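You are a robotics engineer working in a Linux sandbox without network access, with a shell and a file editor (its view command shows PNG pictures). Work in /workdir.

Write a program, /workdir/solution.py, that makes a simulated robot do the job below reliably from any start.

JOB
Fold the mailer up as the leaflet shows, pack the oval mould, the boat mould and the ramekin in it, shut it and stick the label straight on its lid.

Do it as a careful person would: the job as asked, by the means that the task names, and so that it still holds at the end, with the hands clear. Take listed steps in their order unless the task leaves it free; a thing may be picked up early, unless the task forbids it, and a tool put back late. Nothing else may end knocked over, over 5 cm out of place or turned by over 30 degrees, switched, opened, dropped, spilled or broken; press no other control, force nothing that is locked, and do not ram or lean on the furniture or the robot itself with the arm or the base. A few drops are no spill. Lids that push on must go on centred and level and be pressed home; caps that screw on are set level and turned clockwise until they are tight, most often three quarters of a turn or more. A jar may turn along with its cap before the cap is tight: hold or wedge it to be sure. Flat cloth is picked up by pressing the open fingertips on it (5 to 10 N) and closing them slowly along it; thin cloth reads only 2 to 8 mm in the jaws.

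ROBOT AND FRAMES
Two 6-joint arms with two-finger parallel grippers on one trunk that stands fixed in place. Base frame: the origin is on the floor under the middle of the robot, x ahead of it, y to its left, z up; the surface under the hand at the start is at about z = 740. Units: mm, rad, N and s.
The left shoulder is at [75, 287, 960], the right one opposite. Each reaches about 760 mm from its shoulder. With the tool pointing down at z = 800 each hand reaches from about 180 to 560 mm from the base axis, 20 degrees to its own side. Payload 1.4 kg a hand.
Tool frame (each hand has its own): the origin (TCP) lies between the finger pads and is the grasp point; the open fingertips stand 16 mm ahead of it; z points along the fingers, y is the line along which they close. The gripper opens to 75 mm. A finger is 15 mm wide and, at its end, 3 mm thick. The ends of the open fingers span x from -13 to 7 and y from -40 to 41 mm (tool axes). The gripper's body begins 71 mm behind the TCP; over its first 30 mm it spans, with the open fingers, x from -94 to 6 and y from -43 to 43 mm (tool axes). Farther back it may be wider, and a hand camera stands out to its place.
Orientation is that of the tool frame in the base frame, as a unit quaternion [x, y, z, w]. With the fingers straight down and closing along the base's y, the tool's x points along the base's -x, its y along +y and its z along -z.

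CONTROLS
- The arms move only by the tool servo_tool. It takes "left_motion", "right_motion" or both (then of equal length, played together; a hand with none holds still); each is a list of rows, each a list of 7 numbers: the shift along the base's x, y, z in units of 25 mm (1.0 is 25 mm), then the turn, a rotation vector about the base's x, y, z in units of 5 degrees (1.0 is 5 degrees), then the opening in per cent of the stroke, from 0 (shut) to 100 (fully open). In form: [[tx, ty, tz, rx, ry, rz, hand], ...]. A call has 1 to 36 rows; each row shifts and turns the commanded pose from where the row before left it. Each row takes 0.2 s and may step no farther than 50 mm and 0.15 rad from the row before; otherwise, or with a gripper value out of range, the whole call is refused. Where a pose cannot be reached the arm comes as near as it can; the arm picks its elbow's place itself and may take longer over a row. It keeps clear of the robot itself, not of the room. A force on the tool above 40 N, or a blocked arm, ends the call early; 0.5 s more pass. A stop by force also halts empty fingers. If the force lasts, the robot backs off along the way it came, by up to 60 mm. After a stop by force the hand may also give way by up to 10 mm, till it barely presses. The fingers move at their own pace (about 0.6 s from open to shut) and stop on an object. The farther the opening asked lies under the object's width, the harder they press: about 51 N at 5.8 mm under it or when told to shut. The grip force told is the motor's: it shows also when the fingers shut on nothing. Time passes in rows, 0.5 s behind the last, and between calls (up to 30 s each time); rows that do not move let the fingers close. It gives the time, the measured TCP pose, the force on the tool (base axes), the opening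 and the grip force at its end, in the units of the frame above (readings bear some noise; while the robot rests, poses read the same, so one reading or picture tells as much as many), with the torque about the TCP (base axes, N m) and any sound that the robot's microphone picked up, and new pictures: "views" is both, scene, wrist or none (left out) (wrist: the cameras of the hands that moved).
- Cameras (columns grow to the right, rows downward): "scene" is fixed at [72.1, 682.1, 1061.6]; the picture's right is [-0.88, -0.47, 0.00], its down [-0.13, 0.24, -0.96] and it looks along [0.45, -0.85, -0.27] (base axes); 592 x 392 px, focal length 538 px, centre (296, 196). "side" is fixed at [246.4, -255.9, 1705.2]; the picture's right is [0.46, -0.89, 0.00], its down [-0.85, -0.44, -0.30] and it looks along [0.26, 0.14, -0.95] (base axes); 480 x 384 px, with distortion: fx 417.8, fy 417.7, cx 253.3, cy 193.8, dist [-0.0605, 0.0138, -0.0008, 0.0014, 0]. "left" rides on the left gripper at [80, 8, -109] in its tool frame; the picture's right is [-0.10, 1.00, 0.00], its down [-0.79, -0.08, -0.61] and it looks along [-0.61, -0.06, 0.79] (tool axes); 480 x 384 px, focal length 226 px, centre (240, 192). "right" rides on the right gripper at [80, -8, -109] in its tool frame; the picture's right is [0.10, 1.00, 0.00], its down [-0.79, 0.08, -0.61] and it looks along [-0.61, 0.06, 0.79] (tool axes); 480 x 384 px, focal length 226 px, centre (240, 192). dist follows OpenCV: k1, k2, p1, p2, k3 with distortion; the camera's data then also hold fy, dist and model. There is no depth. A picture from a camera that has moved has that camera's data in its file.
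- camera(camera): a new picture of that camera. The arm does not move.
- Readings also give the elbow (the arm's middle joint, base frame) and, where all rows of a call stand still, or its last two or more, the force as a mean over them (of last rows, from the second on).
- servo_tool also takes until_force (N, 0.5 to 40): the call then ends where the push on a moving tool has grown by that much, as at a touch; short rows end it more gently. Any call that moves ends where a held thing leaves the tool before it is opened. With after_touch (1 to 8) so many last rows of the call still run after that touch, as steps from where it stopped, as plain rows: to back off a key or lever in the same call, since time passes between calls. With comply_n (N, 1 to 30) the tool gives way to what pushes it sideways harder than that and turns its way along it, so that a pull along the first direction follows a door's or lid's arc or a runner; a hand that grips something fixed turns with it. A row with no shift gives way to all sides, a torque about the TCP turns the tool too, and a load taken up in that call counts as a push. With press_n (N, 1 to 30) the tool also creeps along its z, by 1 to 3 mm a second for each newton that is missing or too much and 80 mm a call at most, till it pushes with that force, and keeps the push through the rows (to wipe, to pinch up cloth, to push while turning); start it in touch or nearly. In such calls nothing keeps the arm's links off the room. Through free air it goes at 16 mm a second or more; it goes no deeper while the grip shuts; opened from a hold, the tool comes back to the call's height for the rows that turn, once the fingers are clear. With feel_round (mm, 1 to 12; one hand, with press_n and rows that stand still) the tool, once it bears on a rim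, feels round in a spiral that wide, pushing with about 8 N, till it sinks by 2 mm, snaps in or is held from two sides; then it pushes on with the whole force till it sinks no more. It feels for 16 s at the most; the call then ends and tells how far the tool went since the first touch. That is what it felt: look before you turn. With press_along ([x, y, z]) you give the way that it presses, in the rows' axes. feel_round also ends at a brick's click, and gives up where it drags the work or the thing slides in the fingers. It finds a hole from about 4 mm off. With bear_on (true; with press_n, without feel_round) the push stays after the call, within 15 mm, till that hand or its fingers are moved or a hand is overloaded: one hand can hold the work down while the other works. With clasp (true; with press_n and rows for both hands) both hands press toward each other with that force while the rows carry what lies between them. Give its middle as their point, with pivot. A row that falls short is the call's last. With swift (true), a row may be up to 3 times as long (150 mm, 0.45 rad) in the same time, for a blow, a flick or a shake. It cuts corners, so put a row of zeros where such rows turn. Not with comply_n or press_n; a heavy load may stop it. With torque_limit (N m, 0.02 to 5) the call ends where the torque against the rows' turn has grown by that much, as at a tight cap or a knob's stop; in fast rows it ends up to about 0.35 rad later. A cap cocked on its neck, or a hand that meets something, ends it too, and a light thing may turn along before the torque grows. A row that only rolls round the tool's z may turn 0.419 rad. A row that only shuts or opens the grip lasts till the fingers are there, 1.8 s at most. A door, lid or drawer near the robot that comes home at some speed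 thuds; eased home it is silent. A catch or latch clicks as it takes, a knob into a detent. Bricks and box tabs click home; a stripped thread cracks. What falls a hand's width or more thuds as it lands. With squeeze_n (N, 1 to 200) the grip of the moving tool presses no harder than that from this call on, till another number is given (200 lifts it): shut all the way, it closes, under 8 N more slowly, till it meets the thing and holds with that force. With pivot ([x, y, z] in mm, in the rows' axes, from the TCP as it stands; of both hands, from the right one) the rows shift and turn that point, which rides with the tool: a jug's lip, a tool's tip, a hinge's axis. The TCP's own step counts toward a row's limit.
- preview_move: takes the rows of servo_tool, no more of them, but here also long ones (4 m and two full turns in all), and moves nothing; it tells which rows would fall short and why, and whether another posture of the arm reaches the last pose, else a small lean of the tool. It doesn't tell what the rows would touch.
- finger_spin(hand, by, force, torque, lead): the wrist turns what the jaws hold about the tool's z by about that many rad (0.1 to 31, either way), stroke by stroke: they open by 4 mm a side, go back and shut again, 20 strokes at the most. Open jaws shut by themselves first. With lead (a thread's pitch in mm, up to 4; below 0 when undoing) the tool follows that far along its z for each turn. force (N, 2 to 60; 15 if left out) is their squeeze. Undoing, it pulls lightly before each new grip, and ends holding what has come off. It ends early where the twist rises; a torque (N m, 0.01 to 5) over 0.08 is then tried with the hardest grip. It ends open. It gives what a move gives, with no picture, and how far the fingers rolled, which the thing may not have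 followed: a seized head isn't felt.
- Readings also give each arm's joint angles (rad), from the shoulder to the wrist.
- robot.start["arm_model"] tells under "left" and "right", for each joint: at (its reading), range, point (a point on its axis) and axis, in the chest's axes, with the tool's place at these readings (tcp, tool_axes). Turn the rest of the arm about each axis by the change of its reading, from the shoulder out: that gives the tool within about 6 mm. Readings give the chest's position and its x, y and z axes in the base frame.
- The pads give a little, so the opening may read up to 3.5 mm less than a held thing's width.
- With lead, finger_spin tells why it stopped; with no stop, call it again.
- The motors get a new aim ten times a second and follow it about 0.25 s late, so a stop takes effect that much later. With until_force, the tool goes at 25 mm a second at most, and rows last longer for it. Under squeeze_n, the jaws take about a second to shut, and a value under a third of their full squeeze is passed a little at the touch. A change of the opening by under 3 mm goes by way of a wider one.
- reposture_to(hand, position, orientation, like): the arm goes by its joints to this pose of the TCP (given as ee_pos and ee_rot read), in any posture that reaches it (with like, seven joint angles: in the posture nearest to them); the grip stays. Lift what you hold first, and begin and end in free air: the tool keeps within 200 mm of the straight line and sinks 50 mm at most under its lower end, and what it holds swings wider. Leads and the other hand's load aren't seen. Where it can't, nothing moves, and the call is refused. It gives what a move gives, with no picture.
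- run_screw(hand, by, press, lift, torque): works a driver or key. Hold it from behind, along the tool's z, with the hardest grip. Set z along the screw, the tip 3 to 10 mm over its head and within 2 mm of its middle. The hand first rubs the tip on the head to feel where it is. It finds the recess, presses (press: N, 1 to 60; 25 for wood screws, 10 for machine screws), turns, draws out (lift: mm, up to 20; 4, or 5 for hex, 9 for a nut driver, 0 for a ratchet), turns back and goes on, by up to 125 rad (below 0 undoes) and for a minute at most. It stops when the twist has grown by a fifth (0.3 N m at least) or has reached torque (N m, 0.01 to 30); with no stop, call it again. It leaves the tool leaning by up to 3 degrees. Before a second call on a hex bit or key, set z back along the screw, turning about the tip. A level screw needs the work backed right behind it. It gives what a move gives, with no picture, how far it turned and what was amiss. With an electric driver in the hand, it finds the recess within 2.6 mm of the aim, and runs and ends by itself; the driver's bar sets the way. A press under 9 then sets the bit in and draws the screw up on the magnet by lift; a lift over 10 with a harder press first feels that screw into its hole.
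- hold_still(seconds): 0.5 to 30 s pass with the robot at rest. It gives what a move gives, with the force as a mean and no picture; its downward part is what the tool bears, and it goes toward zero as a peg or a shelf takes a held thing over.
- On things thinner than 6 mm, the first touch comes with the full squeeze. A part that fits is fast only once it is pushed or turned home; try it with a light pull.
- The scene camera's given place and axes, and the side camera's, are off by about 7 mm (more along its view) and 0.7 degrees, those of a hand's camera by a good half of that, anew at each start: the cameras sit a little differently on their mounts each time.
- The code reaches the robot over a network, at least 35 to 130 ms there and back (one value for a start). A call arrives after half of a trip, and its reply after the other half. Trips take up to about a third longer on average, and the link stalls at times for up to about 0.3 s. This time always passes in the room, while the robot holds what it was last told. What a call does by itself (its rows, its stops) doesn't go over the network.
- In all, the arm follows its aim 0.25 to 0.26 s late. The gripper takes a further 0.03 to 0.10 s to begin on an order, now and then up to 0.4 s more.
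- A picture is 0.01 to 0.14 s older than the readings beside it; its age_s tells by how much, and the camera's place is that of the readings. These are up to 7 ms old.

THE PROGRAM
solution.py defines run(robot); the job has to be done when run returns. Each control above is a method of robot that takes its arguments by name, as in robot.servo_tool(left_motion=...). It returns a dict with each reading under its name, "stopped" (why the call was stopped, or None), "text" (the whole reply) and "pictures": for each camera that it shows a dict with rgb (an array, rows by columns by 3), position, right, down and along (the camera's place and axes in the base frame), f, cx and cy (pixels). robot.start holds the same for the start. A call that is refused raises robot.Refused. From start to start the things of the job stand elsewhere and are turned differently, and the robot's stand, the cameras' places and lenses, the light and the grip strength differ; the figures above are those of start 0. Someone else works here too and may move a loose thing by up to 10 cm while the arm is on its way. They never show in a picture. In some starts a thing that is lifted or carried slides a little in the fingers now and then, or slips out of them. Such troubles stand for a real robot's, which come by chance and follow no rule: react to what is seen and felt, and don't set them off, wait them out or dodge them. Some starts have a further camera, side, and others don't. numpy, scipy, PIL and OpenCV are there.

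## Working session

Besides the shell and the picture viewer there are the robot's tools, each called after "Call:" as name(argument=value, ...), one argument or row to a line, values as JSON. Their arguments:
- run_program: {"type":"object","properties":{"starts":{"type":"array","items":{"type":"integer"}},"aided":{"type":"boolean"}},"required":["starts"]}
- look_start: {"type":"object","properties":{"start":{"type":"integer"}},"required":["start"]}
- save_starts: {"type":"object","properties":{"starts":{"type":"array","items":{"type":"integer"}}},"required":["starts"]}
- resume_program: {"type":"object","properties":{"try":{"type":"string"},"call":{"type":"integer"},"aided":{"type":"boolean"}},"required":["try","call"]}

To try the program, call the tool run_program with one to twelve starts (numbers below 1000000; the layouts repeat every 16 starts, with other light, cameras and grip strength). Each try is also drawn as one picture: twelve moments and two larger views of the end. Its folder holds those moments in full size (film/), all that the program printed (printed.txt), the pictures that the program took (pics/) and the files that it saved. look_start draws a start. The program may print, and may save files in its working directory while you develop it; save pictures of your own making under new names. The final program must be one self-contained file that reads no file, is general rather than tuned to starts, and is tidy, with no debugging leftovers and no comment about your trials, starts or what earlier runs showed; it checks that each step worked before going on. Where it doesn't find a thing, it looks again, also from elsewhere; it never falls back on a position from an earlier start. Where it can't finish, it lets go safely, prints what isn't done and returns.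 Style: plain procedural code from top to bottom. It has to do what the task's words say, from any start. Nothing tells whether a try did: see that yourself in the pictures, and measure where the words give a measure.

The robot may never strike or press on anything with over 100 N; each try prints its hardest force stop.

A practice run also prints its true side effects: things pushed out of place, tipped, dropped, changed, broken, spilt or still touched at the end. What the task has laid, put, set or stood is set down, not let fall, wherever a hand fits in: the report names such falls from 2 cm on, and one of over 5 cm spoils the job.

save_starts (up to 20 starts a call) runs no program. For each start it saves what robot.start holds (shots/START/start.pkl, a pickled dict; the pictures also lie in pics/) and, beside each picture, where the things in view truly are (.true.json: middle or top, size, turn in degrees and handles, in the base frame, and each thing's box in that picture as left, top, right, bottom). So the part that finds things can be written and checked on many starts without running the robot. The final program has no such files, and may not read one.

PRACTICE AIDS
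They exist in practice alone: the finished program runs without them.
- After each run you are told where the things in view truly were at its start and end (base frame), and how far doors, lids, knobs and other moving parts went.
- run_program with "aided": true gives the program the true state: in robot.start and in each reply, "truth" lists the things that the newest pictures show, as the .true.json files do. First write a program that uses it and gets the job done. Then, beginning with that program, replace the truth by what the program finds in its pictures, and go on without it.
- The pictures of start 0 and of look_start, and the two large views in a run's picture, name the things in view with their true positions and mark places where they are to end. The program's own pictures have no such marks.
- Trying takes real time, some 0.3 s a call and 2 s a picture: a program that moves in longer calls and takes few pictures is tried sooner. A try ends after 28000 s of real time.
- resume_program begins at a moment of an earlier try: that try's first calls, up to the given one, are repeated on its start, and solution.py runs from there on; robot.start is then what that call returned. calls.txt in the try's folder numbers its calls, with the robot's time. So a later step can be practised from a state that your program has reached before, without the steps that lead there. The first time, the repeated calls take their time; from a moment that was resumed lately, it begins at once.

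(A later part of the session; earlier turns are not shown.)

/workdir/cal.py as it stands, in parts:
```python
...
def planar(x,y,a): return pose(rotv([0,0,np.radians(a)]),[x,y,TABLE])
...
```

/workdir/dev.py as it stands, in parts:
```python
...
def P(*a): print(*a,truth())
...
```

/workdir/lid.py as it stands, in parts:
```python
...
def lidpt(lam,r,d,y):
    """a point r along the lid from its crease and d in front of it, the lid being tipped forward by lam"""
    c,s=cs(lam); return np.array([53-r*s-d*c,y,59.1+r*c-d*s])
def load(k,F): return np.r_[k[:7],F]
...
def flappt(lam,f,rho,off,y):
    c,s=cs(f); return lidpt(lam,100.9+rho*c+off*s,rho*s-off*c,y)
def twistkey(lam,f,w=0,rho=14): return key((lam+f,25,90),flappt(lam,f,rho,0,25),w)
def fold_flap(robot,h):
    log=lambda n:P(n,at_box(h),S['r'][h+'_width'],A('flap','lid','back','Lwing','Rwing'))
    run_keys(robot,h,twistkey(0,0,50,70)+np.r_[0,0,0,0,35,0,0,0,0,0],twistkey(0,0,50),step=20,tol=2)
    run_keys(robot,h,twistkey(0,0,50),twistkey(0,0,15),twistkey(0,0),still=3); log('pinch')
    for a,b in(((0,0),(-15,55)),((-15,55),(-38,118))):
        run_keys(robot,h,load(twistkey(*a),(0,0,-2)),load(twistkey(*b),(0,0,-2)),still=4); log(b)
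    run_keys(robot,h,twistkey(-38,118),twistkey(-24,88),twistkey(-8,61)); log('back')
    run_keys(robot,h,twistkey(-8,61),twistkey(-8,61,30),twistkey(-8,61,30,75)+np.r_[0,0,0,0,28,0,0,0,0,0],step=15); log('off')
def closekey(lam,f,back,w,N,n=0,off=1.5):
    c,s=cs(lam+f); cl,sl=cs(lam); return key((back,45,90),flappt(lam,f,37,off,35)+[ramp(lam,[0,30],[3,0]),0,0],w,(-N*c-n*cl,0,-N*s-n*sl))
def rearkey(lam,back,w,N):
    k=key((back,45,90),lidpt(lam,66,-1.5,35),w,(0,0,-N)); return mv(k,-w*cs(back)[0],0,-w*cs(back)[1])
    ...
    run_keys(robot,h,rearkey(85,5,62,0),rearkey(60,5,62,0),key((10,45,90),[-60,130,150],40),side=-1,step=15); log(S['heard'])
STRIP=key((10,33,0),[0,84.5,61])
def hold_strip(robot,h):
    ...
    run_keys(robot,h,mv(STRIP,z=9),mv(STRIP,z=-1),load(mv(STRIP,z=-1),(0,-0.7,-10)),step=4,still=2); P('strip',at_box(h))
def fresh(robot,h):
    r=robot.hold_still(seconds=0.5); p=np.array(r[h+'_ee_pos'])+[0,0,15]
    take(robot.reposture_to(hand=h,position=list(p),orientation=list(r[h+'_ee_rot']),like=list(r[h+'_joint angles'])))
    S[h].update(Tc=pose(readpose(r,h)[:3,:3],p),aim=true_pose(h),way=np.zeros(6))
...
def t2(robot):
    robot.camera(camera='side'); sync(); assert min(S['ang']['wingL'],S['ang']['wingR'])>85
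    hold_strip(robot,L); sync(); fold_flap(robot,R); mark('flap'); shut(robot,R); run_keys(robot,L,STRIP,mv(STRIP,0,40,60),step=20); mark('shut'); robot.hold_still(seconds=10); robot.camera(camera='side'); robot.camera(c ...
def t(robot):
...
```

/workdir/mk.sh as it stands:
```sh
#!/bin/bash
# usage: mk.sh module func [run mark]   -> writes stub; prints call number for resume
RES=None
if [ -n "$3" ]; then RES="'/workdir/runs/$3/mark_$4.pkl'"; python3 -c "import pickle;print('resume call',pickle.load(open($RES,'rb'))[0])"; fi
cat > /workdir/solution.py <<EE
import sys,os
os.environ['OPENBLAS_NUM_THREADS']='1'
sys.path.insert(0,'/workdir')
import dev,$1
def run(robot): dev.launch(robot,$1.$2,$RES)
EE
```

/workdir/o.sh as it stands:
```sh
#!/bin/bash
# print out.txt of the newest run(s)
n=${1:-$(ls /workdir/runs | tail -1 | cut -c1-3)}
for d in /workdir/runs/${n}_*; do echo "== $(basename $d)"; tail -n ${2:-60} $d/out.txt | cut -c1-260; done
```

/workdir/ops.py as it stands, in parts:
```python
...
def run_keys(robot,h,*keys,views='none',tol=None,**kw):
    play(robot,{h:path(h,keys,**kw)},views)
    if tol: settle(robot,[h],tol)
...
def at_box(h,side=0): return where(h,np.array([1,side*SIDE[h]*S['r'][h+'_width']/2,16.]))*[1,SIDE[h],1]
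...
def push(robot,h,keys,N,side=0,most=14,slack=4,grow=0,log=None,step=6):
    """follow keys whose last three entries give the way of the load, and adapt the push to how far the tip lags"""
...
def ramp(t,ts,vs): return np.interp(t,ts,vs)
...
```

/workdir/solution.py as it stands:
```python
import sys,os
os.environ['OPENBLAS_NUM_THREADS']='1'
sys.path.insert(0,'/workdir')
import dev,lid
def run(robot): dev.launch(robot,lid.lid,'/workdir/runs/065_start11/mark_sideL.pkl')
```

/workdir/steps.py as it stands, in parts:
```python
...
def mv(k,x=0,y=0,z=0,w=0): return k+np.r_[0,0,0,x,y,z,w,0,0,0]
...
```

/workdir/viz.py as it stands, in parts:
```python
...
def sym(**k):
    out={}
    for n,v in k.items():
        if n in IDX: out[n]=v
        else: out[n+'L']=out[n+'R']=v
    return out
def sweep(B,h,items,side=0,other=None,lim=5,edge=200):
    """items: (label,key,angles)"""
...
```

Call:
resume_program(
  try="065_start11",
  call=152,
  aided=true,
)

```text
start 11: the program ran to its end; ended at 478 s after 74 calls; force stops 0; side effects: sb box flap is still touched; picture: runs/072_start11/film.png
truly, at the start (base frame, mm): mailer middle [427.0, -25.0, 741.0], turned -90.0 degrees; oval mould middle [450.0, -374.0, 749.0], turned -26.0 degrees; mailer inside top [431.0, -25.0, 743.0], turned -90.0 degrees; boat mould middle [470.0, 304.0, 748.0], turned 167.0 degrees; ramekin middle [577.0, 300.0, 751.0], turned 129.0 degrees; label middle [524.0, -355.0, 815.0], turned -90.0 degrees; mailer right front ear middle [348.0, -132.0, 741.0], turned to -0.0 degrees (shut 90.0, open 0.0); mailer left front ear middle [348.0, 83.0, 741.0], turned to -0.0 degrees (shut 90.0, open 0.0); mailer right wall top middle [427.0, -174.0, 741.0], turned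 to -0.0 degrees (shut 90.0, open 0.0); mailer right outer wall middle [427.0, -142.0, 741.0], turned to -0.0 degrees (shut 90.0, open 0.0); mailer right inner wall middle [427.0, -206.0, 741.0], turned to -0.0 degrees (shut 90.0, open 0.0); mailer left wall top middle [427.0, 125.0, 741.0], turned to -0.0 degrees (shut 90.0, open 0.0); mailer left outer wall middle [427.0, 93.0, 741.0], turned to -0.0 degrees (shut 90.0, open 0.0); mailer left inner wall middle [427.0, 157.0, 741.0], turned to -0.0 degrees (shut 90.0, open 0.0); mailer front wall middle [347.0, -24.0, 741.0], turned to -0.0 degrees (shut 90.0, open 0.0); mailer right back ear middle [506.0, -132.0, 741.0], turned to 0.0 degrees (shut 90.0, open 0.0)
truly, at the end (base frame, mm): mailer middle [338.0, -58.0, 749.0], turned -87.0 degrees; oval mould middle [450.0, -374.0, 749.0], turned -26.0 degrees; mailer inside top [342.0, -57.0, 750.0], turned -87.0 degrees; boat mould middle [470.0, 304.0, 748.0], turned 167.0 degrees; ramekin middle [577.0, 300.0, 751.0], turned 129.0 degrees; label middle [524.0, -355.0, 815.0], turned -90.0 degrees; mailer right lid wing middle [372.0, -134.0, 845.0], turned to 86.9 degrees (shut 90.0, open 0.0); mailer tuck flap middle [360.0, -57.0, 912.0], turned to 47.2 degrees (shut 90.0, open 0.0); mailer lid middle [389.0, -55.0, 848.0], turned to 16.3 degrees (shut 90.0, open 0.0); mailer right wall top middle [351.0, -142.0, 806.0], turned to 94.1 degrees (shut 90.0, open 0.0); mailer left lid wing middle [364.0, 20.0, 845.0], turned to 92.3 degrees (shut 90.0, open 0.0); mailer right inner wall middle [346.0, -139.0, 778.0], turned to 85.2 degrees (shut 90.0, open 0.0); mailer right outer wall middle [347.0, -146.0, 778.0], turned to 89.5 degrees (shut 90.0, open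 0.0); mailer right back ear middle [374.0, -141.0, 772.0], turned to 89.5 degrees (shut 90.0, open 0.0); mailer left wall top middle [343.0, 28.0, 806.0], turned to 93.8 degrees (shut 90.0, open 0.0); mailer back wall middle [392.0, -55.0, 770.0], turned to 91.3 degrees (shut 90.0, open 0.0)
truly, parts that move: mailer right front ear turns from 90 (shut) to 0 (open) degrees: -0 at the start, -0 to -0 on the way, -0 at the end; mailer left front ear turns from 90 (shut) to 0 (open) degrees: -0 at the start, -0 to 90.1 on the way, 89.4 at the end; mailer right wall top turns from 90 (shut) to 0 (open) degrees: -0 at the start, -0 to 94.6 on the way, 94.1 at the end; mailer right outer wall turns from 90 (shut) to 0 (open) degrees: -0 at the start, -0 to 89.5 on the way, 89.5 at the end; mailer right inner wall turns from 90 (shut) to 0 (open) degrees: -0 at the start, -0 to 85.2 on the way, 85.2 at the end; mailer left wall top turns from 90 (shut) to 0 (open) degrees: -0 at the start, -0 to 94.8 on the way, 93.8 at the end; mailer left outer wall turns from 90 (shut) to 0 (open) degrees: -0 at the start, -0 to 90.4 on the way, 89.5 at the end; mailer left inner wall turns from 90 (shut) to 0 (open) degrees: -0 at the start, -0 to 85.4 on the way, 85.4 at the end
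```

```bash
cd /workdir; ./o.sh "" 100 | grep -v creep | cut -c1-190 | tail -32
```

```text
173 flat 5.6 [ 51.5  46.3 109.6] Lwing=172 lid=3 @[401.0, 12.0, 741.0] 3 t0
174 off front~90.8 back=89.3 lid=1.6 Lwing=92 back=89 @[399.0, 12.0, 741.0] 3 t0
178 top [ 51.9  42.  144.2] 2.5 front~90.8 back=89.3 lid=1.9 Rinner=85 @[401.0, 12.0, 742.0] 3 t0
182 at [ 78.6 108.6 106.6] Router=90 @[402.0, 12.0, 741.0] 3 t0
191 flat 5.9 [ 53.1  45.7 107.9] Rwing=172 @[402.0, 12.0, 741.0] 3 t0
192 off front~90.8 back~89.7 lid=1.3 Rwing=92 lid=1 @[401.0, 12.0, 742.0] 2 t0
193 MARK wings
196 strip [-1.8 85.5 59.9] front=91 @[401.0, 12.0, 741.0] 2 t0
200 pinch [ 53.2  25.5 172.5] 2.3 flap=0.5 lid=-1.1 back~90.0 Lwing=92.5 Rwing=92.3 lid=-1 @[401.0, 11.0, 741.0] 2 t0
201 (-15, 55) [ 62.9  25.  169.4] 2.3 flap=47.7 lid=-4.2 back~90.0 Lwing=92.5 Rwing=92.3 flap=48 lid=-4 @[401.0, 11.0, 741.0] 3 t0
202 (-38, 118) [ 99.9  21.5 142.8] 2.3 flap=114.9 lid=-28.8 back~90.0 Lwing=92.5 Rwing=92.3 flap=115 lid=-29 @[403.0, 11.0, 742.0] 4 t0
203 back [ 55.1  25.9 168.6] 2.3 flap=58.4 lid=-0.4 back~90.0 Lwing=92.5 Rwing=92.3 flap=58 lid=-0 @[402.0, 10.0, 742.0] 3 t0
204 off [ 10.7  50.2 216. ] 29.7 flap=60.7 lid~-0.4 back=84.9 Lwing=92.5 Rwing=92.3 back=85 flap=61 @[402.0, 10.0, 741.0] 3 t0
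204 MARK flap
209 at [105.6  35.6 189.1] [ 45.8  35.8 189.1] 59.8 flap=55.8 lid=-10.5 back~84.9 Lwing=92.5 Rwing=92.3 [-1.4 83.1 59.6] flap=56 lid=-10 @[402.0, 10.0, 741.0] 3 t0
210 close [ 88.5  36.  178.9] [ 28.7  36.3 179.4] 59.8 flap=55.8 lid=-10.5 back~84.9 Lwing=92.5 Rwing=92.3 [-1.2 83.  59.6]  @[402.0, 10.0, 741.0] 3 t0
211 close [ 67.2  34.6 174.7] [  9.4  34.5 173.9] 57.8 flap=56.2 lid=-6.8 back~84.9 Lwing=92.5 Rwing=92.3 [-1.2 83.  59.6] lid=-7 @[402.0, 9.0, 741.0] 3 t0
212 close [ 56.1  33.4 165.5] [  3.   33.5 162.6] 53.2 flap=61.1 lid=-0.7 back~84.9 Lwing=92.5 Rwing=92.3 [-1.2 83.  59.6] flap=61 lid=-1 @[402.0, 9.0, 741.0] 3 t0
213 close [ 50.5  33.6 162.5] [  4.5  33.3 155.8] 46.5 flap=61.0 lid=0.6 back~84.9 Lwing=92.5 Rwing=92.3 [-1.4 82.8 59.8]  @[402.0, 9.0, 741.0] 3 t0
214 close [ 52.4  33.2 162.5] [ 13.6  32.1 150.5] 40.6 flap=61.0 lid=-0.8 back~84.9 Lwing=92.5 Rwing=92.3 [-1.4 82.8 59.8]  @[402.0, 9.0, 741.0] 3 t0
215 close [ 49.5  32.3 162.4] [ 16.9  30.7 145.9] 36.6 flap=61.0 lid=-0.2 back~84.9 Lwing=92.5 Rwing=92.3 [-1.4 82.8 59.8]  @[402.0, 9.0, 741.0] 3 t0
216 close [ 34.9  32.5 161. ] [  7.4  30.  136.9] 36.6 flap=61.0 lid=6.7 back~84.9 Lwing=92.4 Rwing=92.2 [-1.4 82.8 59.8] lid=7 @[402.0, 9.0, 741.0] 3 t0
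217 close [  9.   33.1 122.9] [-16.   31.8  96.9] 36.1 flap=49.4 lid=36.6 back~84.9 Lwing=92.4 Rwing=92.2 [-1.4 82.8 59.8] flap=49 lid=37 @[402.0, 9.0, 741.0] 3 t0
218 close [  1.5  35.3 108.7] [-24.4  34.2  77.8] 40.4 flap=46.3 lid=46.7 back~84.9 Lwing=92.4 Rwing=92.2 [-1.4 82.8 59.8] flap=46 lid=47 @[402.0, 9.0, 741.0] 3 t0
219 close [ 16.3  30.7 105.9] [-19.7  29.6  86.2] 41.0 flap=35.8 lid=35.4 back~84.9 Lwing=92.4 Rwing=92.2 [-1.5 82.5 60. ] flap=36 lid=35 @[402.0, 9.0, 741.0] 3 t0
220 close [25.5 30.5 97.5] [-27.4  29.4  80.9] 55.5 flap=48.4 lid=28.2 back~84.9 Lwing=92.4 Rwing=92.2 [-1.5 82.5 60. ] flap=48 lid=28 @[400.0, 9.0, 741.0] 2 t0
221 close [27.5 30.1 90.4] [-31.6  29.5  73.9] 61.3 flap=53.5 lid=28.6 back~84.9 Lwing=92.4 Rwing=92.2 [-1.1 82.4 60.1] flap=54 @[400.0, 9.0, 741.0] 2 t0
222 [] [-18.9 132.1 163.7] [-60.7 132.2 155.4] 42.6 flap=47.1 lid=16.2 back~84.9 Lwing=92.3 Rwing=86.9 [-19.4 101.   23.9] Rwing=87 flap=47 lid=16 @[337.0, -58.0, 748.0] 2 t8
223 MARK shut
226 front~90.8 back~84.9 lid=16.3  @[338.0, -58.0, 749.0] 3 t9
226 MARK end
226 END real 192 cpu 5 sim None
```

```bash
cd /workdir; python3 - <<'E'
s=open('lid.py').read()
a=s.index('def closekey'); b=s.index('STRIP=key')
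s=s[:a]+'''def rearkey(lam,r,back,w,n=0,N=0,f=0):
    c,s=cs(lam+f); cl,sl=cs(lam)
    return key((back,45,90),lidpt(lam,r,-1.5,35)+[ramp(lam,[0,40],[4,0]),0,0],w,(-N*c-n*cl,0,-N*s-n*sl))
def roofkey(lam,f,n=0):
    r=ramp(f,[60,90,119],[85,80,72]); d=lidpt(lam,r,-1.5,0)-flappt(lam,f,36,1.5,0)
    return rearkey(lam,r,np.degrees(np.arctan2(d[2],d[0])),np.linalg.norm(d),n,max(f-58,0)*0.045,f)
def shut(robot,h):
    log=lambda n:P(n,at_box(h,1),at_box(h,-1),S['r'][h+'_width'],A('flap','lid','back','Lwing','Rwing'),at_box(OTHER[h]))
    k=rearkey(-24,80,0,75); S['heard']=[]
    run_keys(robot,h,mv(k,0,35,70),mv(k,0,15,25),k,side=1,step=15,tol=2); log('at')
    keys=[k,rearkey(5,80,-5,75,0.3),rearkey(38,85,-14,75,0.6),roofkey(40,60,0.5),roofkey(42,76),roofkey(44,92),roofkey(47,108,0.6),roofkey(52,119,1.3),roofkey(60,119,1.5),roofkey(67,115,1.5),rearkey(73,70,24,40,2),rearkey(82,69,9,54,3),rearkey(93,69,5,60,8)]
    for a,b in zip(keys,keys[1:]): run_keys(robot,h,a,b,side=1,step=6); log('close')
    run_keys(robot,h,rearkey(85,69,5,60),rearkey(60,69,5,60),key((10,45,90),[-40,130,150],40),side=1,step=15); log(S['heard'])
'''+s[b:]
s=s.replace("run_keys(robot,L,STRIP,mv(STRIP,0,40,60),step=20)","run_keys(robot,L,STRIP,mv(STRIP,0,10,15),mv(STRIP,0,40,60),step=20)")
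s=s.replace("((-15,55),(-38,118))","((-15,55),(-35,114))").replace("twistkey(-38,118)","twistkey(-35,114)")
open('lid.py','w').write(s)
E
cat > t1.py <<'E'
from lid import *
import viz
B=planar(402,10,0)
base=viz.sym(front=90,back=90,outer=90,top=95,inner=85,fear=90,bear=90,wing=92)
it=[('a',rearkey(-24,80,0,75),(-15,58)),('b',rearkey(5,80,-5,75),(5,58)),('c',rearkey(38,85,-14,75),(38,58))]+[((l,f),roofkey(l,f),(l,f)) for l,f in((40,60),(42,76),(44,92),(47,108),(52,119),(60,119),(67,115))]+[('d',rearkey(73,70,24,40),(73,100)),('e',rearkey(82,69,9,54),(82,95)),('f',rearkey(93,69,5,60),(93,88))]
for l,k,_ in it: print(l,k.round(1))
viz.sweep(B,R,[(l,k,{**base,'lid':a[0],'flap':a[1]}) for l,k,a in it],side=1,other=STRIP)
E
python3 t1.py; ./mk.sh lid lid 065_start11 sideL
```

```text
a [  0.   45.   90.   90.9  35.  131.6  75.    0.    0.    0. ]
b [ -5.   45.   90.   51.   35.  138.9  75.    0.    0.    0. ]
c [-14.   45.   90.    2.1  35.  127.   75.    0.    0.    0. ]
(40, 60) [ -7.8  45.   90.   -0.5  35.  125.2  47.5   0.    0.   -0.1]
(42, 76) [  3.5  45.   90.   -1.   35.  121.3  46.1   0.4   0.   -0.7]
(44, 92) [ 14.   45.   90.   -1.1  35.  117.3  43.3   1.1   0.   -1.1]
(47, 108) [ 22.9  45.   90.   -0.9  35.  111.4  39.6   2.    0.   -1. ]
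(52, 119) [ 31.3  45.   90.   -2.8  35.  104.6  36.    2.7   0.   -0.4]
(60, 119) [39.3 45.  90.  -8.6 35.  96.4 36.   2.7  0.  -0. ]
(67, 115) [ 45.1  45.   90.  -13.7  35.   89.   37.5   2.6   0.    0.1]
d [ 24.   45.   90.  -13.5  35.   81.   40.    0.    0.    0. ]
e [  9.   45.   90.  -15.1  35.   70.2  54.    0.    0.    0. ]
f [  5.  45.  90. -16.  35.  57.  60.   0.   0.   0.]
a:   LR 
b: f-/lid=4  LR 
c: f-/lid=-1  LR 
(40, 60): f+/flap=-3 f-/lid=-1  LR 
(42, 76): f+/flap=-4 f-/lid=-1  LR 
(44, 92): f+/flap=-4 f-/lid=-1  LR 
(47, 108): f+/flap=-4 f-/lid=-0  LR 
(52, 119): f+/flap=-4 f-/lid=-0  LR 
(60, 119): f+/flap=-4 f-/lid=-0  LR 
(67, 115): f+/flap=-4 f-/lid=-1 f+/front=4  LR 
d: f-/lid=-2 f+/flap=-1 f+/front=1  LR 
e: f-/lid=-3  LR 
f: f-/lid=-3  LR 
resume call 152
```

Call:
resume_program(
  try="065_start11",
  call=152,
  aided=true,
)

```text
start 11: the program ran to its end; ended at 478 s after 78 calls; force stops 0; side effects: none; picture: runs/073_start11/film.png
truly, at the start (base frame, mm): mailer middle [427.0, -25.0, 741.0], turned -90.0 degrees; oval mould middle [450.0, -374.0, 749.0], turned -26.0 degrees; mailer inside top [431.0, -25.0, 743.0], turned -90.0 degrees; boat mould middle [470.0, 304.0, 748.0], turned 167.0 degrees; ramekin middle [577.0, 300.0, 751.0], turned 129.0 degrees; label middle [524.0, -355.0, 815.0], turned -90.0 degrees; mailer right front ear middle [348.0, -132.0, 741.0], turned to -0.0 degrees (shut 90.0, open 0.0); mailer left front ear middle [348.0, 83.0, 741.0], turned to -0.0 degrees (shut 90.0, open 0.0); mailer right wall top middle [427.0, -174.0, 741.0], turned to -0.0 degrees (shut 90.0, open 0.0); mailer right outer wall middle [427.0, -142.0, 741.0], turned to -0.0 degrees (shut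 90.0, open 0.0); mailer right inner wall middle [427.0, -206.0, 741.0], turned to -0.0 degrees (shut 90.0, open 0.0); mailer left wall top middle [427.0, 125.0, 741.0], turned to -0.0 degrees (shut 90.0, open 0.0); mailer left outer wall middle [427.0, 93.0, 741.0], turned to -0.0 degrees (shut 90.0, open 0.0); mailer left inner wall middle [427.0, 157.0, 741.0], turned to -0.0 degrees (shut 90.0, open 0.0); mailer front wall middle [347.0, -24.0, 741.0], turned to -0.0 degrees (shut 90.0, open 0.0); mailer right back ear middle [506.0, -132.0, 741.0], turned to 0.0 degrees (shut 90.0, open 0.0)
truly, at the end (base frame, mm): mailer middle [363.0, 19.0, 741.0], turned -111.0 degrees; oval mould middle [450.0, -374.0, 749.0], turned -26.0 degrees; mailer inside top [367.0, 17.0, 743.0], turned -111.0 degrees; boat mould middle [470.0, 304.0, 748.0], turned 167.0 degrees; ramekin middle [577.0, 300.0, 751.0], turned 129.0 degrees; label middle [524.0, -355.0, 815.0], turned -90.0 degrees; mailer left lid wing middle [413.0, 81.0, 847.0], turned to 93.1 degrees (shut 90.0, open 0.0); mailer right lid wing middle [356.0, -68.0, 847.0], turned to 72.5 degrees (shut 90.0, open 0.0); mailer left wall top middle [394.0, 98.0, 799.0], turned to 94.2 degrees (shut 90.0, open 0.0); mailer left outer wall middle [395.0, 101.0, 771.0], turned to 89.5 degrees (shut 90.0, open 0.0); mailer left inner wall middle [393.0, 95.0, 771.0], turned to 85.0 degrees (shut 90.0, open 0.0); mailer left front ear middle [368.0, 108.0, 769.0], turned to 89.4 degrees (shut 90.0, open 0.0); mailer right wall top middle [332.0, -61.0, 799.0], turned to 93.9 degrees (shut 90.0, open 0.0); mailer tuck flap middle [378.0, 13.0, 905.0], turned to 69.1 degrees (shut 90.0, open 0.0); mailer right back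 ear middle [358.0, -71.0, 769.0], turned to 89.5 degrees (shut 90.0, open 0.0); mailer lid middle [405.0, 2.0, 849.0], turned to 4.4 degrees (shut 90.0, open 0.0)
truly, parts that move: mailer right front ear turns from 90 (shut) to 0 (open) degrees: -0 at the start, -0 to -0 on the way, -0 at the end; mailer left front ear turns from 90 (shut) to 0 (open) degrees: -0 at the start, -0 to 90 on the way, 89.4 at the end; mailer right wall top turns from 90 (shut) to 0 (open) degrees: -0 at the start, -0 to 94.6 on the way, 93.9 at the end; mailer right outer wall turns from 90 (shut) to 0 (open) degrees: -0 at the start, -0 to 89.5 on the way, 89.5 at the end; mailer right inner wall turns from 90 (shut) to 0 (open) degrees: -0 at the start, -0 to 85.4 on the way, 85.4 at the end; mailer left wall top turns from 90 (shut) to 0 (open) degrees: -0 at the start, -0 to 94.8 on the way, 94.2 at the end; mailer left outer wall turns from 90 (shut) to 0 (open) degrees: -0 at the start, -0 to 90.4 on the way, 89.5 at the end; mailer left inner wall turns from 90 (shut) to 0 (open) degrees: -0 at the start, -0 to 85.1 on the way, 85 at the end
```

```bash
cd /workdir; ./o.sh "" 100 | grep -v creep | cut -c1-190 | tail -26
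```

```text
194 MARK wings
199 strip [-1.6 86.2 60. ] front=91 @[402.0, 15.0, 741.0] 2 t0
204 pinch [ 53.1  26.4 173.1] 2.1 flap=0.6 lid=-0.2 back~89.4 Lwing=93.2 Rwing=92.4 lid=-0 @[402.0, 15.0, 741.0] 2 t0
205 (-15, 55) [ 63.5  25.1 170.2] 2.1 flap=48.8 lid=-5.2 back~89.4 Lwing=93.2 Rwing=92.4 flap=49 lid=-5 @[402.0, 15.0, 741.0] 2 t0
206 (-35, 114) [ 94.   24.2 147. ] 2.1 flap=109.2 lid=-24.7 back~89.4 Lwing=93.2 Rwing=92.4 flap=109 lid=-25 @[405.0, 15.0, 741.0] 4 t0
207 back [ 54.6  25.3 169.6] 2.1 flap=58.8 lid=-0.5 back~89.4 Lwing=93.2 Rwing=92.4 flap=59 lid=-0 @[404.0, 15.0, 742.0] 4 t0
208 off [  6.9  50.  214.2] 30.3 flap=57.4 lid~-0.5 back=85.0 Lwing=93.2 Rwing=92.4 back=85 @[404.0, 14.0, 741.0] 3 t0
208 MARK flap
213 at [ 89.6  35.  129.3] [ 15.1  34.9 129.8] 74.5 flap=57.4 lid=-6.2 back~85.0 Lwing=93.2 Rwing=92.4 [-1.2 84.3 59.4] lid=-6 @[404.0, 14.0, 741.0] 3 t0
214 close [ 55.4  36.8 140.8] [-19.2  36.4 145.8] 74.8 flap=57.3 lid=-2.7 back~85.0 Lwing=93.2 Rwing=92.4 [-1.2 84.3 59.4] lid=-3 @[404.0, 14.0, 742.0] 3 t0
215 close [ 10.2  39.1 132.1] [-63.2  38.1 147.2] 74.9 flap=57.1 lid=10.2 back~85.0 Lwing=93.2 Rwing=92.3 [-1.6 83.8 59.8] flap=57 lid=10 @[383.0, 14.0, 741.0] -10 t0
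216 close [ 19.9  44.2 133.5] [-34.3  42.3 137.3] 54.4 flap=82.4 lid=-7.1 back~85.0 Lwing=93.2 Rwing=92.3 [-2.2 83.8 59.5] flap=82 lid=-7 @[375.0, 15.0, 742.0] -15 t0
217 close [ 15.8  42.3 133.6] [-38.2  40.3 128. ] 54.4 flap=87.4 lid=-1.4 back~85.0 Lwing=93.2 Rwing=92.3 [-2.2 83.8 59.5] flap=87 lid=-1 @[376.0, 15.0, 741.0] -15 t0
218 close [ 16.3  40.7 135. ] [-35.9  38.6 119.9] 54.3 flap=95.9 lid=1.4 back~85.0 Lwing=93.2 Rwing=92.3 [-2.2 83.8 59.5] flap=96 lid=1 @[376.0, 15.0, 741.0] -15 t0
219 close [ 16.2  39.5 136. ] [-32.5  37.6 112.1] 54.3 flap=104.1 lid=4.4 back~85.0 Lwing=93.2 Rwing=83.6 [-2.2 83.8 59.5] Rwing=84 flap=104 lid=4 @[376.0, 15.0, 741.0] -15 t0
220 close [ 25.3  40.7 139.3] [-17.2  38.7 106.7] 53.6 flap=118.2 lid=3.2 back~85.0 Lwing=93.2 Rwing=64.5 [-2.2 83.8 59.5] Rwing=64 flap=118 @[376.0, 15.0, 741.0] -15 t0
221 close [ 19.7  37.7 140. ] [-16.   34.7 101.7] 52.4 flap=122.4 lid=8.2 back~85.0 Lwing=93.2 Rwing=59.4 [-2.4 83.5 59.6] Rwing=59 flap=122 lid=8 @[376.0, 15.0, 741.0] -15 t0
222 close [ 10.8  34.2 139.2] [-20.1  30.4  98.1] 51.6 flap=120.7 lid=15.9 back~85.0 Lwing=93.2 Rwing=61.0 [-2.4 83.5 59.6] Rwing=61 flap=121 lid=16 @[376.0, 15.0, 741.0] -14 t0
223 close [ 28.8  29.6 141.8] [-13.9  25.5 113.1] 51.6 flap=114.7 lid=3.0 back~85.0 Lwing=93.2 Rwing=66.9 [-0.9 86.3 59.4] Rwing=67 flap=115 lid=3 @[379.0, 15.0, 746.0] -13 t3
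224 close [12.2 34.1 88.9] [-41.7  31.5  75.8] 55.5 flap~114.7 lid=13.8 back~85.0 Lwing=93.1 Rwing=74.8 [-1.3 86.6 59.8] Rwing=75 lid=14 @[382.0, 18.0, 741.0] -11 t0
225 close [12.5 35.2 84.9] [-45.8  32.8  74. ] 59.3 flap~114.7 lid=11.4 back~85.0 Lwing=93.1 Rwing=74.8 [-0.7 86.7 59.6] lid=11 @[382.0, 18.0, 741.0] -11 t0
226 [] [-37.9 132.9 157.2] [-77.  132.8 149.6] 39.9 flap~114.7 lid=4.4 back~85.0 Lwing=93.1 Rwing=72.5 [-3.2 84.6 59.2] Rwing=72 lid=4 @[362.0, 14.0, 749.0] -22 t5
227 MARK shut
230 front~90.8 back~85.0 lid~4.4 flap=69 @[363.0, 19.0, 741.0] -21 t0
230 MARK end
230 END real 178 cpu 5 sim None
```

```bash
cd /workdir; python3 - <<'E'
s=open('lid.py').read()
a=s.index('STRIP=key'); b=s.index('def fresh')
s=s[:a]+'''STRIP=key((10,45,0),[0,85,61],9)
def hold_strip(robot,h):
    run_keys(robot,h,key((15,40,0),[-20,170,150],9),mv(STRIP,0,25,45),mv(STRIP,z=13),side=-1,step=20,tol=1.5)
    run_keys(robot,h,mv(STRIP,z=13),mv(STRIP,z=-1),load(mv(STRIP,z=-1),(0,-1,-10)),side=-1,step=4,still=2); P('strip',at_box(h,-1))
    run_keys(robot,h,load(mv(STRIP,z=-1),(0,-1,-10)),load(mv(STRIP,z=-1),(0,-1.5,-24)),side=-1,still=2); P('strip',at_box(h,-1),S['r'][h+'_ft_force'])
def let_strip(robot,h):
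    run_keys(robot,h,load(STRIP,(0,0,-12)),STRIP,mv(STRIP,0,10,15),mv(STRIP,0,60,60),side=-1,step=20)
'''+s[b:]
s=s.replace("run_keys(robot,L,STRIP,mv(STRIP,0,10,15),mv(STRIP,0,40,60),step=20)","let_strip(robot,L)")
s=s.replace("lidpt(lam,r,-1.5,35)+[ramp","lidpt(lam,r,-1.5,24)+[ramp").replace("k=rearkey(-24,80,0,75)","k=rearkey(-24,85,0,75)").replace("rearkey(5,80,-5,75,0.3),rearkey(38,85,-14,75,0.6)","rearkey(5,85,-5,75,1),rearkey(38,85,-14,75,1.3)").replace("roofkey(40,60,0.5)","roofkey(40,60,1.2)").replace("at_box(OTHER[h]))\n    k=rear","at_box(OTHER[h],-1))\n    k=rear")
open('lid.py','w').write(s)
E
./mk.sh lid lid 065_start11 sideL
```

```text
resume call 152
```

Call:
resume_program(
  try="065_start11",
  call=152,
  aided=true,
)

```text
start 11: the program ran to its end; ended at 480 s after 78 calls; force stops 0; side effects: none; picture: runs/074_start11/film.png
truly, at the start (base frame, mm): mailer middle [427.0, -25.0, 741.0], turned -90.0 degrees; oval mould middle [450.0, -374.0, 749.0], turned -26.0 degrees; mailer inside top [431.0, -25.0, 743.0], turned -90.0 degrees; boat mould middle [470.0, 304.0, 748.0], turned 167.0 degrees; ramekin middle [577.0, 300.0, 751.0], turned 129.0 degrees; label middle [524.0, -355.0, 815.0], turned -90.0 degrees; mailer right front ear middle [348.0, -132.0, 741.0], turned to -0.0 degrees (shut 90.0, open 0.0); mailer left front ear middle [348.0, 83.0, 741.0], turned to -0.0 degrees (shut 90.0, open 0.0); mailer right wall top middle [427.0, -174.0, 741.0], turned to -0.0 degrees (shut 90.0, open 0.0); mailer right outer wall middle [427.0, -142.0, 741.0], turned to -0.0 degrees (shut 90.0, open 0.0); mailer right inner wall middle [427.0, -206.0, 741.0], turned to -0.0 degrees (shut 90.0, open 0.0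); mailer left wall top middle [427.0, 125.0, 741.0], turned to -0.0 degrees (shut 90.0, open 0.0); mailer left outer wall middle [427.0, 93.0, 741.0], turned to -0.0 degrees (shut 90.0, open 0.0); mailer left inner wall middle [427.0, 157.0, 741.0], turned to -0.0 degrees (shut 90.0, open 0.0); mailer front wall middle [347.0, -24.0, 741.0], turned to -0.0 degrees (shut 90.0, open 0.0); mailer right back ear middle [506.0, -132.0, 741.0], turned to 0.0 degrees (shut 90.0, open 0.0)
truly, at the end (base frame, mm): mailer middle [373.0, 12.0, 742.0], turned -104.0 degrees; oval mould middle [450.0, -374.0, 749.0], turned -26.0 degrees; mailer inside top [377.0, 11.0, 743.0], turned -104.0 degrees; boat mould middle [470.0, 304.0, 748.0], turned 167.0 degrees; ramekin middle [577.0, 300.0, 751.0], turned 129.0 degrees; label middle [524.0, -355.0, 815.0], turned -90.0 degrees; mailer right lid wing middle [370.0, -73.0, 842.0], turned to 73.2 degrees (shut 90.0, open 0.0); mailer left lid wing middle [408.0, 82.0, 842.0], turned to 91.9 degrees (shut 90.0, open 0.0); mailer right wall top middle [352.0, -71.0, 799.0], turned to 93.9 degrees (shut 90.0, open 0.0); mailer left wall top middle [394.0, 94.0, 799.0], turned to 95.0 degrees (shut 90.0, open 0.0); mailer left outer wall middle [395.0, 98.0, 771.0], turned to 89.6 degrees (shut 90.0, open 0.0); mailer right outer wall middle [352.0, -74.0, 771.0], turned to 89.5 degrees (shut 90.0, open 0.0); mailer left front ear middle [366.0, 101.0, 769.0], turned to 89.5 degrees (shut 90.0, open 0.0); mailer left inner wall middle [393.0, 91.0, 771.0], turned to 84.3 degrees (shut 90.0, open 0.0); mailer right inner wall middle [353.0, -67.0, 771.0], turned to 85.4 degrees (shut 90.0, open 0.0); mailer right back ear middle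 [380.0, -78.0, 769.0], turned to 89.5 degrees (shut 90.0, open 0.0)
truly, parts that move: mailer right front ear turns from 90 (shut) to 0 (open) degrees: -0 at the start, -0 to -0 on the way, -0 at the end; mailer left front ear turns from 90 (shut) to 0 (open) degrees: -0 at the start, -0 to 90.1 on the way, 89.5 at the end; mailer right wall top turns from 90 (shut) to 0 (open) degrees: -0 at the start, -0 to 94.6 on the way, 93.9 at the end; mailer right outer wall turns from 90 (shut) to 0 (open) degrees: -0 at the start, -0 to 89.5 on the way, 89.5 at the end; mailer right inner wall turns from 90 (shut) to 0 (open) degrees: -0 at the start, -0 to 85.4 on the way, 85.4 at the end; mailer left wall top turns from 90 (shut) to 0 (open) degrees: -0 at the start, -0 to 95 on the way, 95 at the end; mailer left outer wall turns from 90 (shut) to 0 (open) degrees: -0 at the start, -0 to 90.5 on the way, 89.6 at the end; mailer left inner wall turns from 90 (shut) to 0 (open) degrees: -0 at the start, -0 to 85.2 on the way, 84.3 at the end
```

```bash
cd /workdir; ./o.sh "" 100 | grep -v creep | cut -c1-190 | tail -28
```

```text
194 MARK wings
198 strip [-1.4 84.6 58.1] front=91 @[405.0, 12.0, 741.0] 2 t0
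199 strip [-5.8 86.9 52. ] [-1.8, 1.9, 26.5]  @[405.0, 12.0, 741.0] 2 t0
205 pinch [ 51.7  24.8 173.3] 2.2 flap=0.6 lid=-1.7 back~90.7 Lwing=92.0 Rwing=92.6 lid=-2 @[405.0, 12.0, 741.0] 2 t0
206 (-15, 55) [ 62.8  26.6 171.3] 2.2 flap=47.8 lid=-4.2 back~90.7 Lwing=92.0 Rwing=92.6 flap=48 lid=-4 @[405.0, 12.0, 741.0] 2 t0
207 (-35, 114) [ 93.6  25.3 146.7] 2.2 flap=110.1 lid=-25.8 back~90.7 Lwing=92.0 Rwing=92.6 flap=110 lid=-26 @[406.0, 11.0, 741.0] 2 t0
208 back [ 53.6  24.  169.9] 2.2 flap=58.6 lid=-0.4 back~90.7 Lwing=92.0 Rwing=92.6 flap=59 lid=-0 @[406.0, 11.0, 741.0] 2 t0
209 off [  9.5  52.7 215.7] 29.5 flap=57.9 lid~-0.4 back=85.0 Lwing=92.0 Rwing=92.6 back=85 @[406.0, 11.0, 741.0] 2 t0
209 MARK flap
212 at [ 92.3  23.8 134.2] [ 17.4  23.6 134.4] 74.9 flap=57.9 lid=-6.5 back~85.0 Lwing=92.0 Rwing=92.6 [-5.6 86.1 52.5] lid=-6 @[406.0, 11.0, 741.0] 2 t0
213 close [ 50.7  26.2 141.5] [-23.9  26.3 147.9] 74.9 flap=57.8 lid=-0.4 back~85.0 Lwing=92.0 Rwing=92.6 [-5.6 86.1 52.5] lid=-0 @[406.0, 11.0, 741.0] 2 t0
214 close [ 12.1  26.7 131.5] [-61.3  26.4 146.5] 74.9 flap=57.8 lid=28.9 back~85.0 Lwing=92.0 Rwing=92.6 [-5.8 85.7 52.5] lid=29 @[406.0, 11.0, 741.0] 2 t0
215 close [ 35.7  26.  146.5] [-16.5  25.3 145.2] 52.2 flap=98.4 lid=5.7 back~85.0 Lwing=92.0 Rwing=92.6 [-6.  85.5 52.8] flap=98 lid=6 @[404.0, 11.0, 742.0] 1 t0
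216 close [ 29.6  26.6 145.9] [-21.   25.7 136.6] 51.5 flap=102.6 lid=10.5 back~85.0 Lwing=92.0 Rwing=92.6 [-6.  85.5 52.8] flap=103 lid=10 @[404.0, 11.0, 741.0] 1 t0
217 close [ 23.9  26.5 144.8] [-24.   25.6 127.8] 50.9 flap=107.4 lid=15.0 back~85.0 Lwing=92.0 Rwing=92.6 [-6.  85.5 52.8] flap=107 lid=15 @[404.0, 11.0, 741.0] 1 t0
218 close [ 23.7  26.8 144.6] [-20.4  25.9 119.5] 50.7 flap=116.6 lid=16.3 back~85.0 Lwing=92.0 Rwing=92.5 [-6.  85.5 52.8] flap=117 @[404.0, 11.0, 741.0] 1 t0
219 close [ 31.5  25.7 147.7] [ -6.7  24.8 114.6] 50.6 flap=131.8 lid=13.9 back~85.0 Lwing=92.0 Rwing=92.5 [-5.8 85.8 52.8] flap=132 @[404.0, 11.0, 741.0] 1 t0
220 close [ 26.4  25.2 147.8] [ -5.5  24.1 108.7] 50.4 flap=137.3 lid=18.4 back~85.0 Lwing=92.0 Rwing=92.5 [-5.  85.7 53.2] flap=137 lid=18 @[404.0, 11.0, 741.0] 1 t0
221 close [ 16.5  24.8 144. ] [-10.8  23.6 101.6] 50.4 flap=137.3 lid=25.0 back~85.0 Lwing=92.0 Rwing=92.5 [-5.  85.7 53.2] lid=25 @[404.0, 11.0, 741.0] 1 t0
222 close [ 35.3  24.4 145.5] [ -4.2  23.4 114.1] 50.5 flap=129.9 lid=19.0 back~85.0 Lwing=92.0 Rwing=92.5 [-5.2 85.7 52.8] Lbear=91 flap=130 lid=19 @[404.0, 11.0, 741.0] 1 t0
223 close [22.7 25.3 96.3] [-28.9  23.4  79.9] 54.2 flap=114.4 lid=26.6 back~85.0 Lwing=92.0 Rwing=92.5 [-5.8 85.5 53.1] flap=114 lid=27 @[402.0, 11.0, 741.0] 0 t0
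224 close [26.4 24.3 90.6] [-34.3  22.2  75.3] 62.6 flap=96.4 lid=26.2 back~85.0 Lwing=91.9 Rwing=92.5 [-5.4 85.4 53.2] flap=96 @[402.0, 11.0, 741.0] 0 t0
225 STOP stopped in row 5 (right hand): the held thing left the tool; the comma
226 [] [-37.1 128.8 141.9] [-76.  128.4 134.4] 39.6 flap~82.8 lid=14.6 back~85.0 Lwing=91.9 Rwing=73.1 [-11.3  79.4  51.7] Rwing=73 lid=15 @[374.0, 4.0, 742.0] -16 t0
227 MARK shut
230 front~90.8 back~85.0 lid~14.6  @[373.0, 12.0, 742.0] -14 t0
230 MARK end
230 END real 172 cpu 5 sim None
```

```bash
cd /workdir; python3 - <<'E'
s=open('lid.py').read()
a=s.index('def roofkey'); b=s.index('STRIP=key')
s=s[:a]+'''def roofkey(lam,f,n=0):
    r=ramp(f,[60,90,119],[85,80,72]); d=lidpt(lam,r,-1.5,0)-flappt(lam,f,36,1.5,0); N=max(f-58,0)*0.045
    return rearkey(lam,r,np.degrees(np.arctan2(d[2],d[0])),np.linalg.norm(d),(n*85-N*(36+101*cs(f)[0]))/r,N,f)
def shut(robot,h):
    log=lambda n:P(n,at_box(h,1),at_box(h,-1),S['r'][h+'_width'],A('flap','lid','back','Lwing','Rwing'),at_box(OTHER[h],-1))
    k=rearkey(-24,85,0,75); S['heard']=[]
    run_keys(robot,h,mv(k,0,35,70),mv(k,0,15,25),k,side=1,step=15,tol=2); log('at')
    run_keys(robot,h,k,rearkey(5,85,-5,75,1),side=1); log('on')
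    n=push(robot,h,[rearkey(lam,85,ramp(lam,[5,42],[-5,-18]),75,1) for lam in(5,24,42,42)],1.5,side=1,most=5,slack=3,log='tip'); log(n)
    keys=[rearkey(42,85,-18,75,n),rearkey(42,85,-18,48,n),roofkey(42,60,n),roofkey(43,76,n),roofkey(45,92,n),roofkey(48,108,n),roofkey(52,119,n),roofkey(60,119,n),roofkey(67,115,n),rearkey(73,70,24,40,n*1.3),rearkey(82,69,9,54,n+2),rearkey(93,69,5,60,8)]
    for a,b in zip(keys,keys[1:]): run_keys(robot,h,a,b,side=1,step=6); log(b[3:6])
    run_keys(robot,h,rearkey(85,69,5,60),rearkey(60,69,5,60),key((10,45,90),[-10,130,170],40),side=1,step=15); log(S['heard'])
'''+s[b:]
open('lid.py','w').write(s)
E
./mk.sh lid lid 065_start11 sideL
```

```text
resume call 152
```

Call:
resume_program(
  try="065_start11",
  call=152,
  aided=true,
)

```text
start 11: the program ran to its end; ended at 486 s after 82 calls; force stops 0; side effects: none; picture: runs/075_start11/film.png
truly, at the start (base frame, mm): mailer middle [427.0, -25.0, 741.0], turned -90.0 degrees; oval mould middle [450.0, -374.0, 749.0], turned -26.0 degrees; mailer inside top [431.0, -25.0, 743.0], turned -90.0 degrees; boat mould middle [470.0, 304.0, 748.0], turned 167.0 degrees; ramekin middle [577.0, 300.0, 751.0], turned 129.0 degrees; label middle [524.0, -355.0, 815.0], turned -90.0 degrees; mailer right front ear middle [348.0, -132.0, 741.0], turned to -0.0 degrees (shut 90.0, open 0.0); mailer left front ear middle [348.0, 83.0, 741.0], turned to -0.0 degrees (shut 90.0, open 0.0); mailer right wall top middle [427.0, -174.0, 741.0], turned to -0.0 degrees (shut 90.0, open 0.0); mailer right outer wall middle [427.0, -142.0, 741.0], turned to -0.0 degrees (shut 90.0, open 0.0); mailer right inner wall middle [427.0, -206.0, 741.0], turned to -0.0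 degrees (shut 90.0, open 0.0); mailer left wall top middle [427.0, 125.0, 741.0], turned to -0.0 degrees (shut 90.0, open 0.0); mailer left outer wall middle [427.0, 93.0, 741.0], turned to -0.0 degrees (shut 90.0, open 0.0); mailer left inner wall middle [427.0, 157.0, 741.0], turned to -0.0 degrees (shut 90.0, open 0.0); mailer front wall middle [347.0, -24.0, 741.0], turned to -0.0 degrees (shut 90.0, open 0.0); mailer right back ear middle [506.0, -132.0, 741.0], turned to 0.0 degrees (shut 90.0, open 0.0)
truly, at the end (base frame, mm): mailer middle [398.0, 14.0, 741.0], turned -88.0 degrees; oval mould middle [450.0, -374.0, 749.0], turned -26.0 degrees; mailer inside top [402.0, 14.0, 743.0], turned -88.0 degrees; boat mould middle [470.0, 304.0, 748.0], turned 167.0 degrees; ramekin middle [577.0, 300.0, 751.0], turned 129.0 degrees; label middle [524.0, -355.0, 815.0], turned -90.0 degrees; mailer left wall top middle [396.0, 99.0, 799.0], turned to 94.4 degrees (shut 90.0, open 0.0); mailer left lid wing middle [401.0, 90.0, 781.0], turned to 92.1 degrees (shut 90.0, open 0.0); mailer left outer wall middle [396.0, 103.0, 771.0], turned to 89.5 degrees (shut 90.0, open 0.0); mailer left inner wall middle [396.0, 95.0, 771.0], turned to 84.8 degrees (shut 90.0, open 0.0); mailer left front ear middle [366.0, 98.0, 769.0], turned to 89.4 degrees (shut 90.0, open 0.0); mailer right wall top middle [401.0, -71.0, 799.0], turned to 93.7 degrees (shut 90.0, open 0.0); mailer right lid wing middle [406.0, -62.0, 781.0], turned to 92.2 degrees (shut 90.0, open 0.0); mailer right outer wall middle [401.0, -75.0, 771.0], turned to 89.5 degrees (shut 90.0, open 0.0); mailer right inner wall middle [401.0, -67.0, 771.0], turned to 85.6 degrees (shut 90.0, open 0.0);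 mailer lid middle [405.0, 14.0, 802.0], turned to 91.5 degrees (shut 90.0, open 0.0)
truly, parts that move: mailer right front ear turns from 90 (shut) to 0 (open) degrees: -0 at the start, -0 to -0 on the way, -0 at the end; mailer left front ear turns from 90 (shut) to 0 (open) degrees: -0 at the start, -0 to 90 on the way, 89.4 at the end; mailer right wall top turns from 90 (shut) to 0 (open) degrees: -0 at the start, -0 to 94.6 on the way, 93.7 at the end; mailer right outer wall turns from 90 (shut) to 0 (open) degrees: -0 at the start, -0 to 89.5 on the way, 89.5 at the end; mailer right inner wall turns from 90 (shut) to 0 (open) degrees: -0 at the start, -0 to 85.6 on the way, 85.6 at the end; mailer left wall top turns from 90 (shut) to 0 (open) degrees: -0 at the start, -0 to 94.8 on the way, 94.4 at the end; mailer left outer wall turns from 90 (shut) to 0 (open) degrees: -0 at the start, -0 to 90.4 on the way, 89.5 at the end; mailer left inner wall turns from 90 (shut) to 0 (open) degrees: -0 at the start, -0 to 85.1 on the way, 84.8 at the end
```

```bash
cd /workdir; ./o.sh "" 100 | grep -v creep | cut -c1-210 | tail -26
```

```text
208 off [  9.3  52.  216.4] 29.8 flap=59.3 lid~-1.6 back=85.0 Lwing=92.2 Rwing=92.3 back=85 @[401.0, 11.0, 741.0] 3 t0
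208 MARK flap
212 at [ 92.8  24.  134.2] [ 18.2  23.8 134.9] 74.6 flap=59.3 lid=-7.9 back~85.0 Lwing=92.2 Rwing=92.3 [-6.8 84.5 54.1] lid=-8 @[401.0, 11.0, 741.0] 3 t0
213 on [ 53.   24.2 144.8] [-21.5  24.4 150.7] 74.7 flap=59.3 lid=-1.5 back~85.0 Lwing=92.2 Rwing=92.3 [-7.2 84.6 54. ] lid=-2 @[401.0, 11.0, 741.0] 3 t0
214 tip [ 21.4  24.  137.4] [ 26.6  25.2 141.3] N 1.5 lag 6.4 lid=16 @[401.0, 11.0, 741.0] 2 t0
215 tip [ 21.4  24.  137.4] [ 24.8  25.7 140.5] N 2.1 lag 4.5  @[400.0, 11.0, 742.0] 2 t0
216 tip [ 21.4  24.  137.4] [ 22.5  25.2 140.3] N 2.6 lag 2.3 lid=18 @[400.0, 11.0, 742.0] 2 t0
217 tip [ -2.8  24.  123.3] [ -5.3  25.7 121.7] N 2.8 lag -2.9 lid=42 @[400.0, 11.0, 741.0] 2 t0
218 tip [ -2.8  24.  123.3] [ -5.5  25.8 120.9] N 2.5 lag -3.6  @[400.0, 11.0, 741.0] 2 t0
218 2.0814325358452916 [ -5.5  25.8 120.9] [-76.5  25.5 144.2] 74.7 flap=59.3 lid=42.9 back~85.0 Lwing=92.2 Rwing=92.3 [-7.2 84.6 54. ]  @[400.0, 11.0, 741.0] 2 t0
219 [ -2.8  24.  123.3] [ -4.3  25.4 120.7] [-49.9  25.1 136. ] 48.1 flap=59.3 lid=42.6 back~85.0 Lwing=92.2 Rwing=92.3 [-7.2 84.6 54. ]  @[399.0, 11.0, 741.0] 2 t0
220 [ -2.8  24.  123.3] [ -4.6  25.1 127.3] [-52.4  24.9 132.4] 48.1 flap=61.0 lid=40.4 back~85.0 Lwing=92.2 Rwing=92.3 [-7.2 84.6 54. ]  @[399.0, 11.0, 741.0] 2 t0
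221 [ -2.1  24.  120.3] [ -7.4  25.  124.8] [-53.3  24.8 121.8] 46.0 flap=72.9 lid=42.7 back~85.0 Lwing=92.2 Rwing=92.3 [-7.2 84.5 54.1] flap=73 @[399.0, 11.0, 741.0] 2 t0
222 [ -2.1  24.  116.3] [ -7.2  22.2 120.8] [-48.8  22.2 110.1] 43.0 flap=90.4 lid=44.3 back~85.0 Lwing=92.2 Rwing=92.3 [-7.2 84.5 54.1] flap=90 lid=44 @[399.0, 11.0, 741.0] 2 t0
223 [ -1.8  24.  110.4] [ -8.3  22.  114.3] [-45.   22.1  99.1] 39.7 flap=103.1 lid=48.1 back~85.0 Lwing=92.1 Rwing=92.3 [-7.2 84.5 54.1] flap=103 lid=48 @[399.0, 11.0, 741.0] 2 t0
224 [ -2.8  24.  104.6] [ -7.8  22.1 102.8] [-42.3  22.5  83.1] 39.7 flap=113.4 lid=57.1 back~85.0 Lwing=92.1 Rwing=92.3 [-7.2 84.5 54.1] flap=113 lid=57 @[400.0, 11.0, 741.0] 2 t0
225 [-8.6 24.  96.4] [-11.   23.2  96.2] [-38.3  23.3  74.1] 35.1 flap=121.9 lid=61.9 back~85.0 Lwing=92.1 Rwing=92.3 [-7.  84.2 54.5] flap=122 lid=62 @[400.0, 11.0, 741.0] 2 t0
226 [-13.7  24.   89. ] [-13.7  23.3  92.9] [-40.2  23.1  66. ] 37.7 flap=120.5 lid=64.8 back~85.0 Lwing=92.1 Rwing=92.3 [-7.  84.2 54.5] lid=65 @[400.0, 11.0, 741.0] 2 t0
227 [-13.5  24.   81. ] [-17.5  25.6  85.8] [-54.   25.6  69.9] 39.8 flap=103.6 lid=71.2 back~85.0 Lwing=92.1 Rwing=92.3 [-7.2 84.2 54.5] flap=104 lid=71 @[399.0, 11.0, 741.0] 1 t0
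228 [-15.1  24.   70.2] [-27.2  28.7  62.9] [-81.2  29.   56.9] 54.3 flap=87.8 lid=91.7 back~85.0 Lwing=92.1 Rwing~92.3 [-7.2 84.2 54.5] flap=88 front=89 lid=92 @[399.0, 11.0, 741.0] 1 t0
229 [-16.  24.  57.] [-22.2  29.   60.7] [-81.1  28.7  57. ] 59.0 flap=81.1 lid=97.6 back~85.0 Lwing=92.1 Rwing~92.3 [-7.  84.2 54.5] flap=81 lid=98 @[399.0, 11.0, 741.0] 1 t0
230 [] [ -9.  130.8 176.9] [-48.  130.7 169.5] 39.7 flap=86.9 lid=91.6 back=85.0 Lwing=92.1 Rwing~92.3 [-7.2 84.1 54.6] flap=87 lid=92 @[399.0, 11.0, 741.0] 1 t0
231 MARK shut
234 front~89.0 back~85.0 lid~91.6  @[398.0, 14.0, 741.0] 2 t0
234 MARK end
234 END real 185 cpu 5 sim None
```

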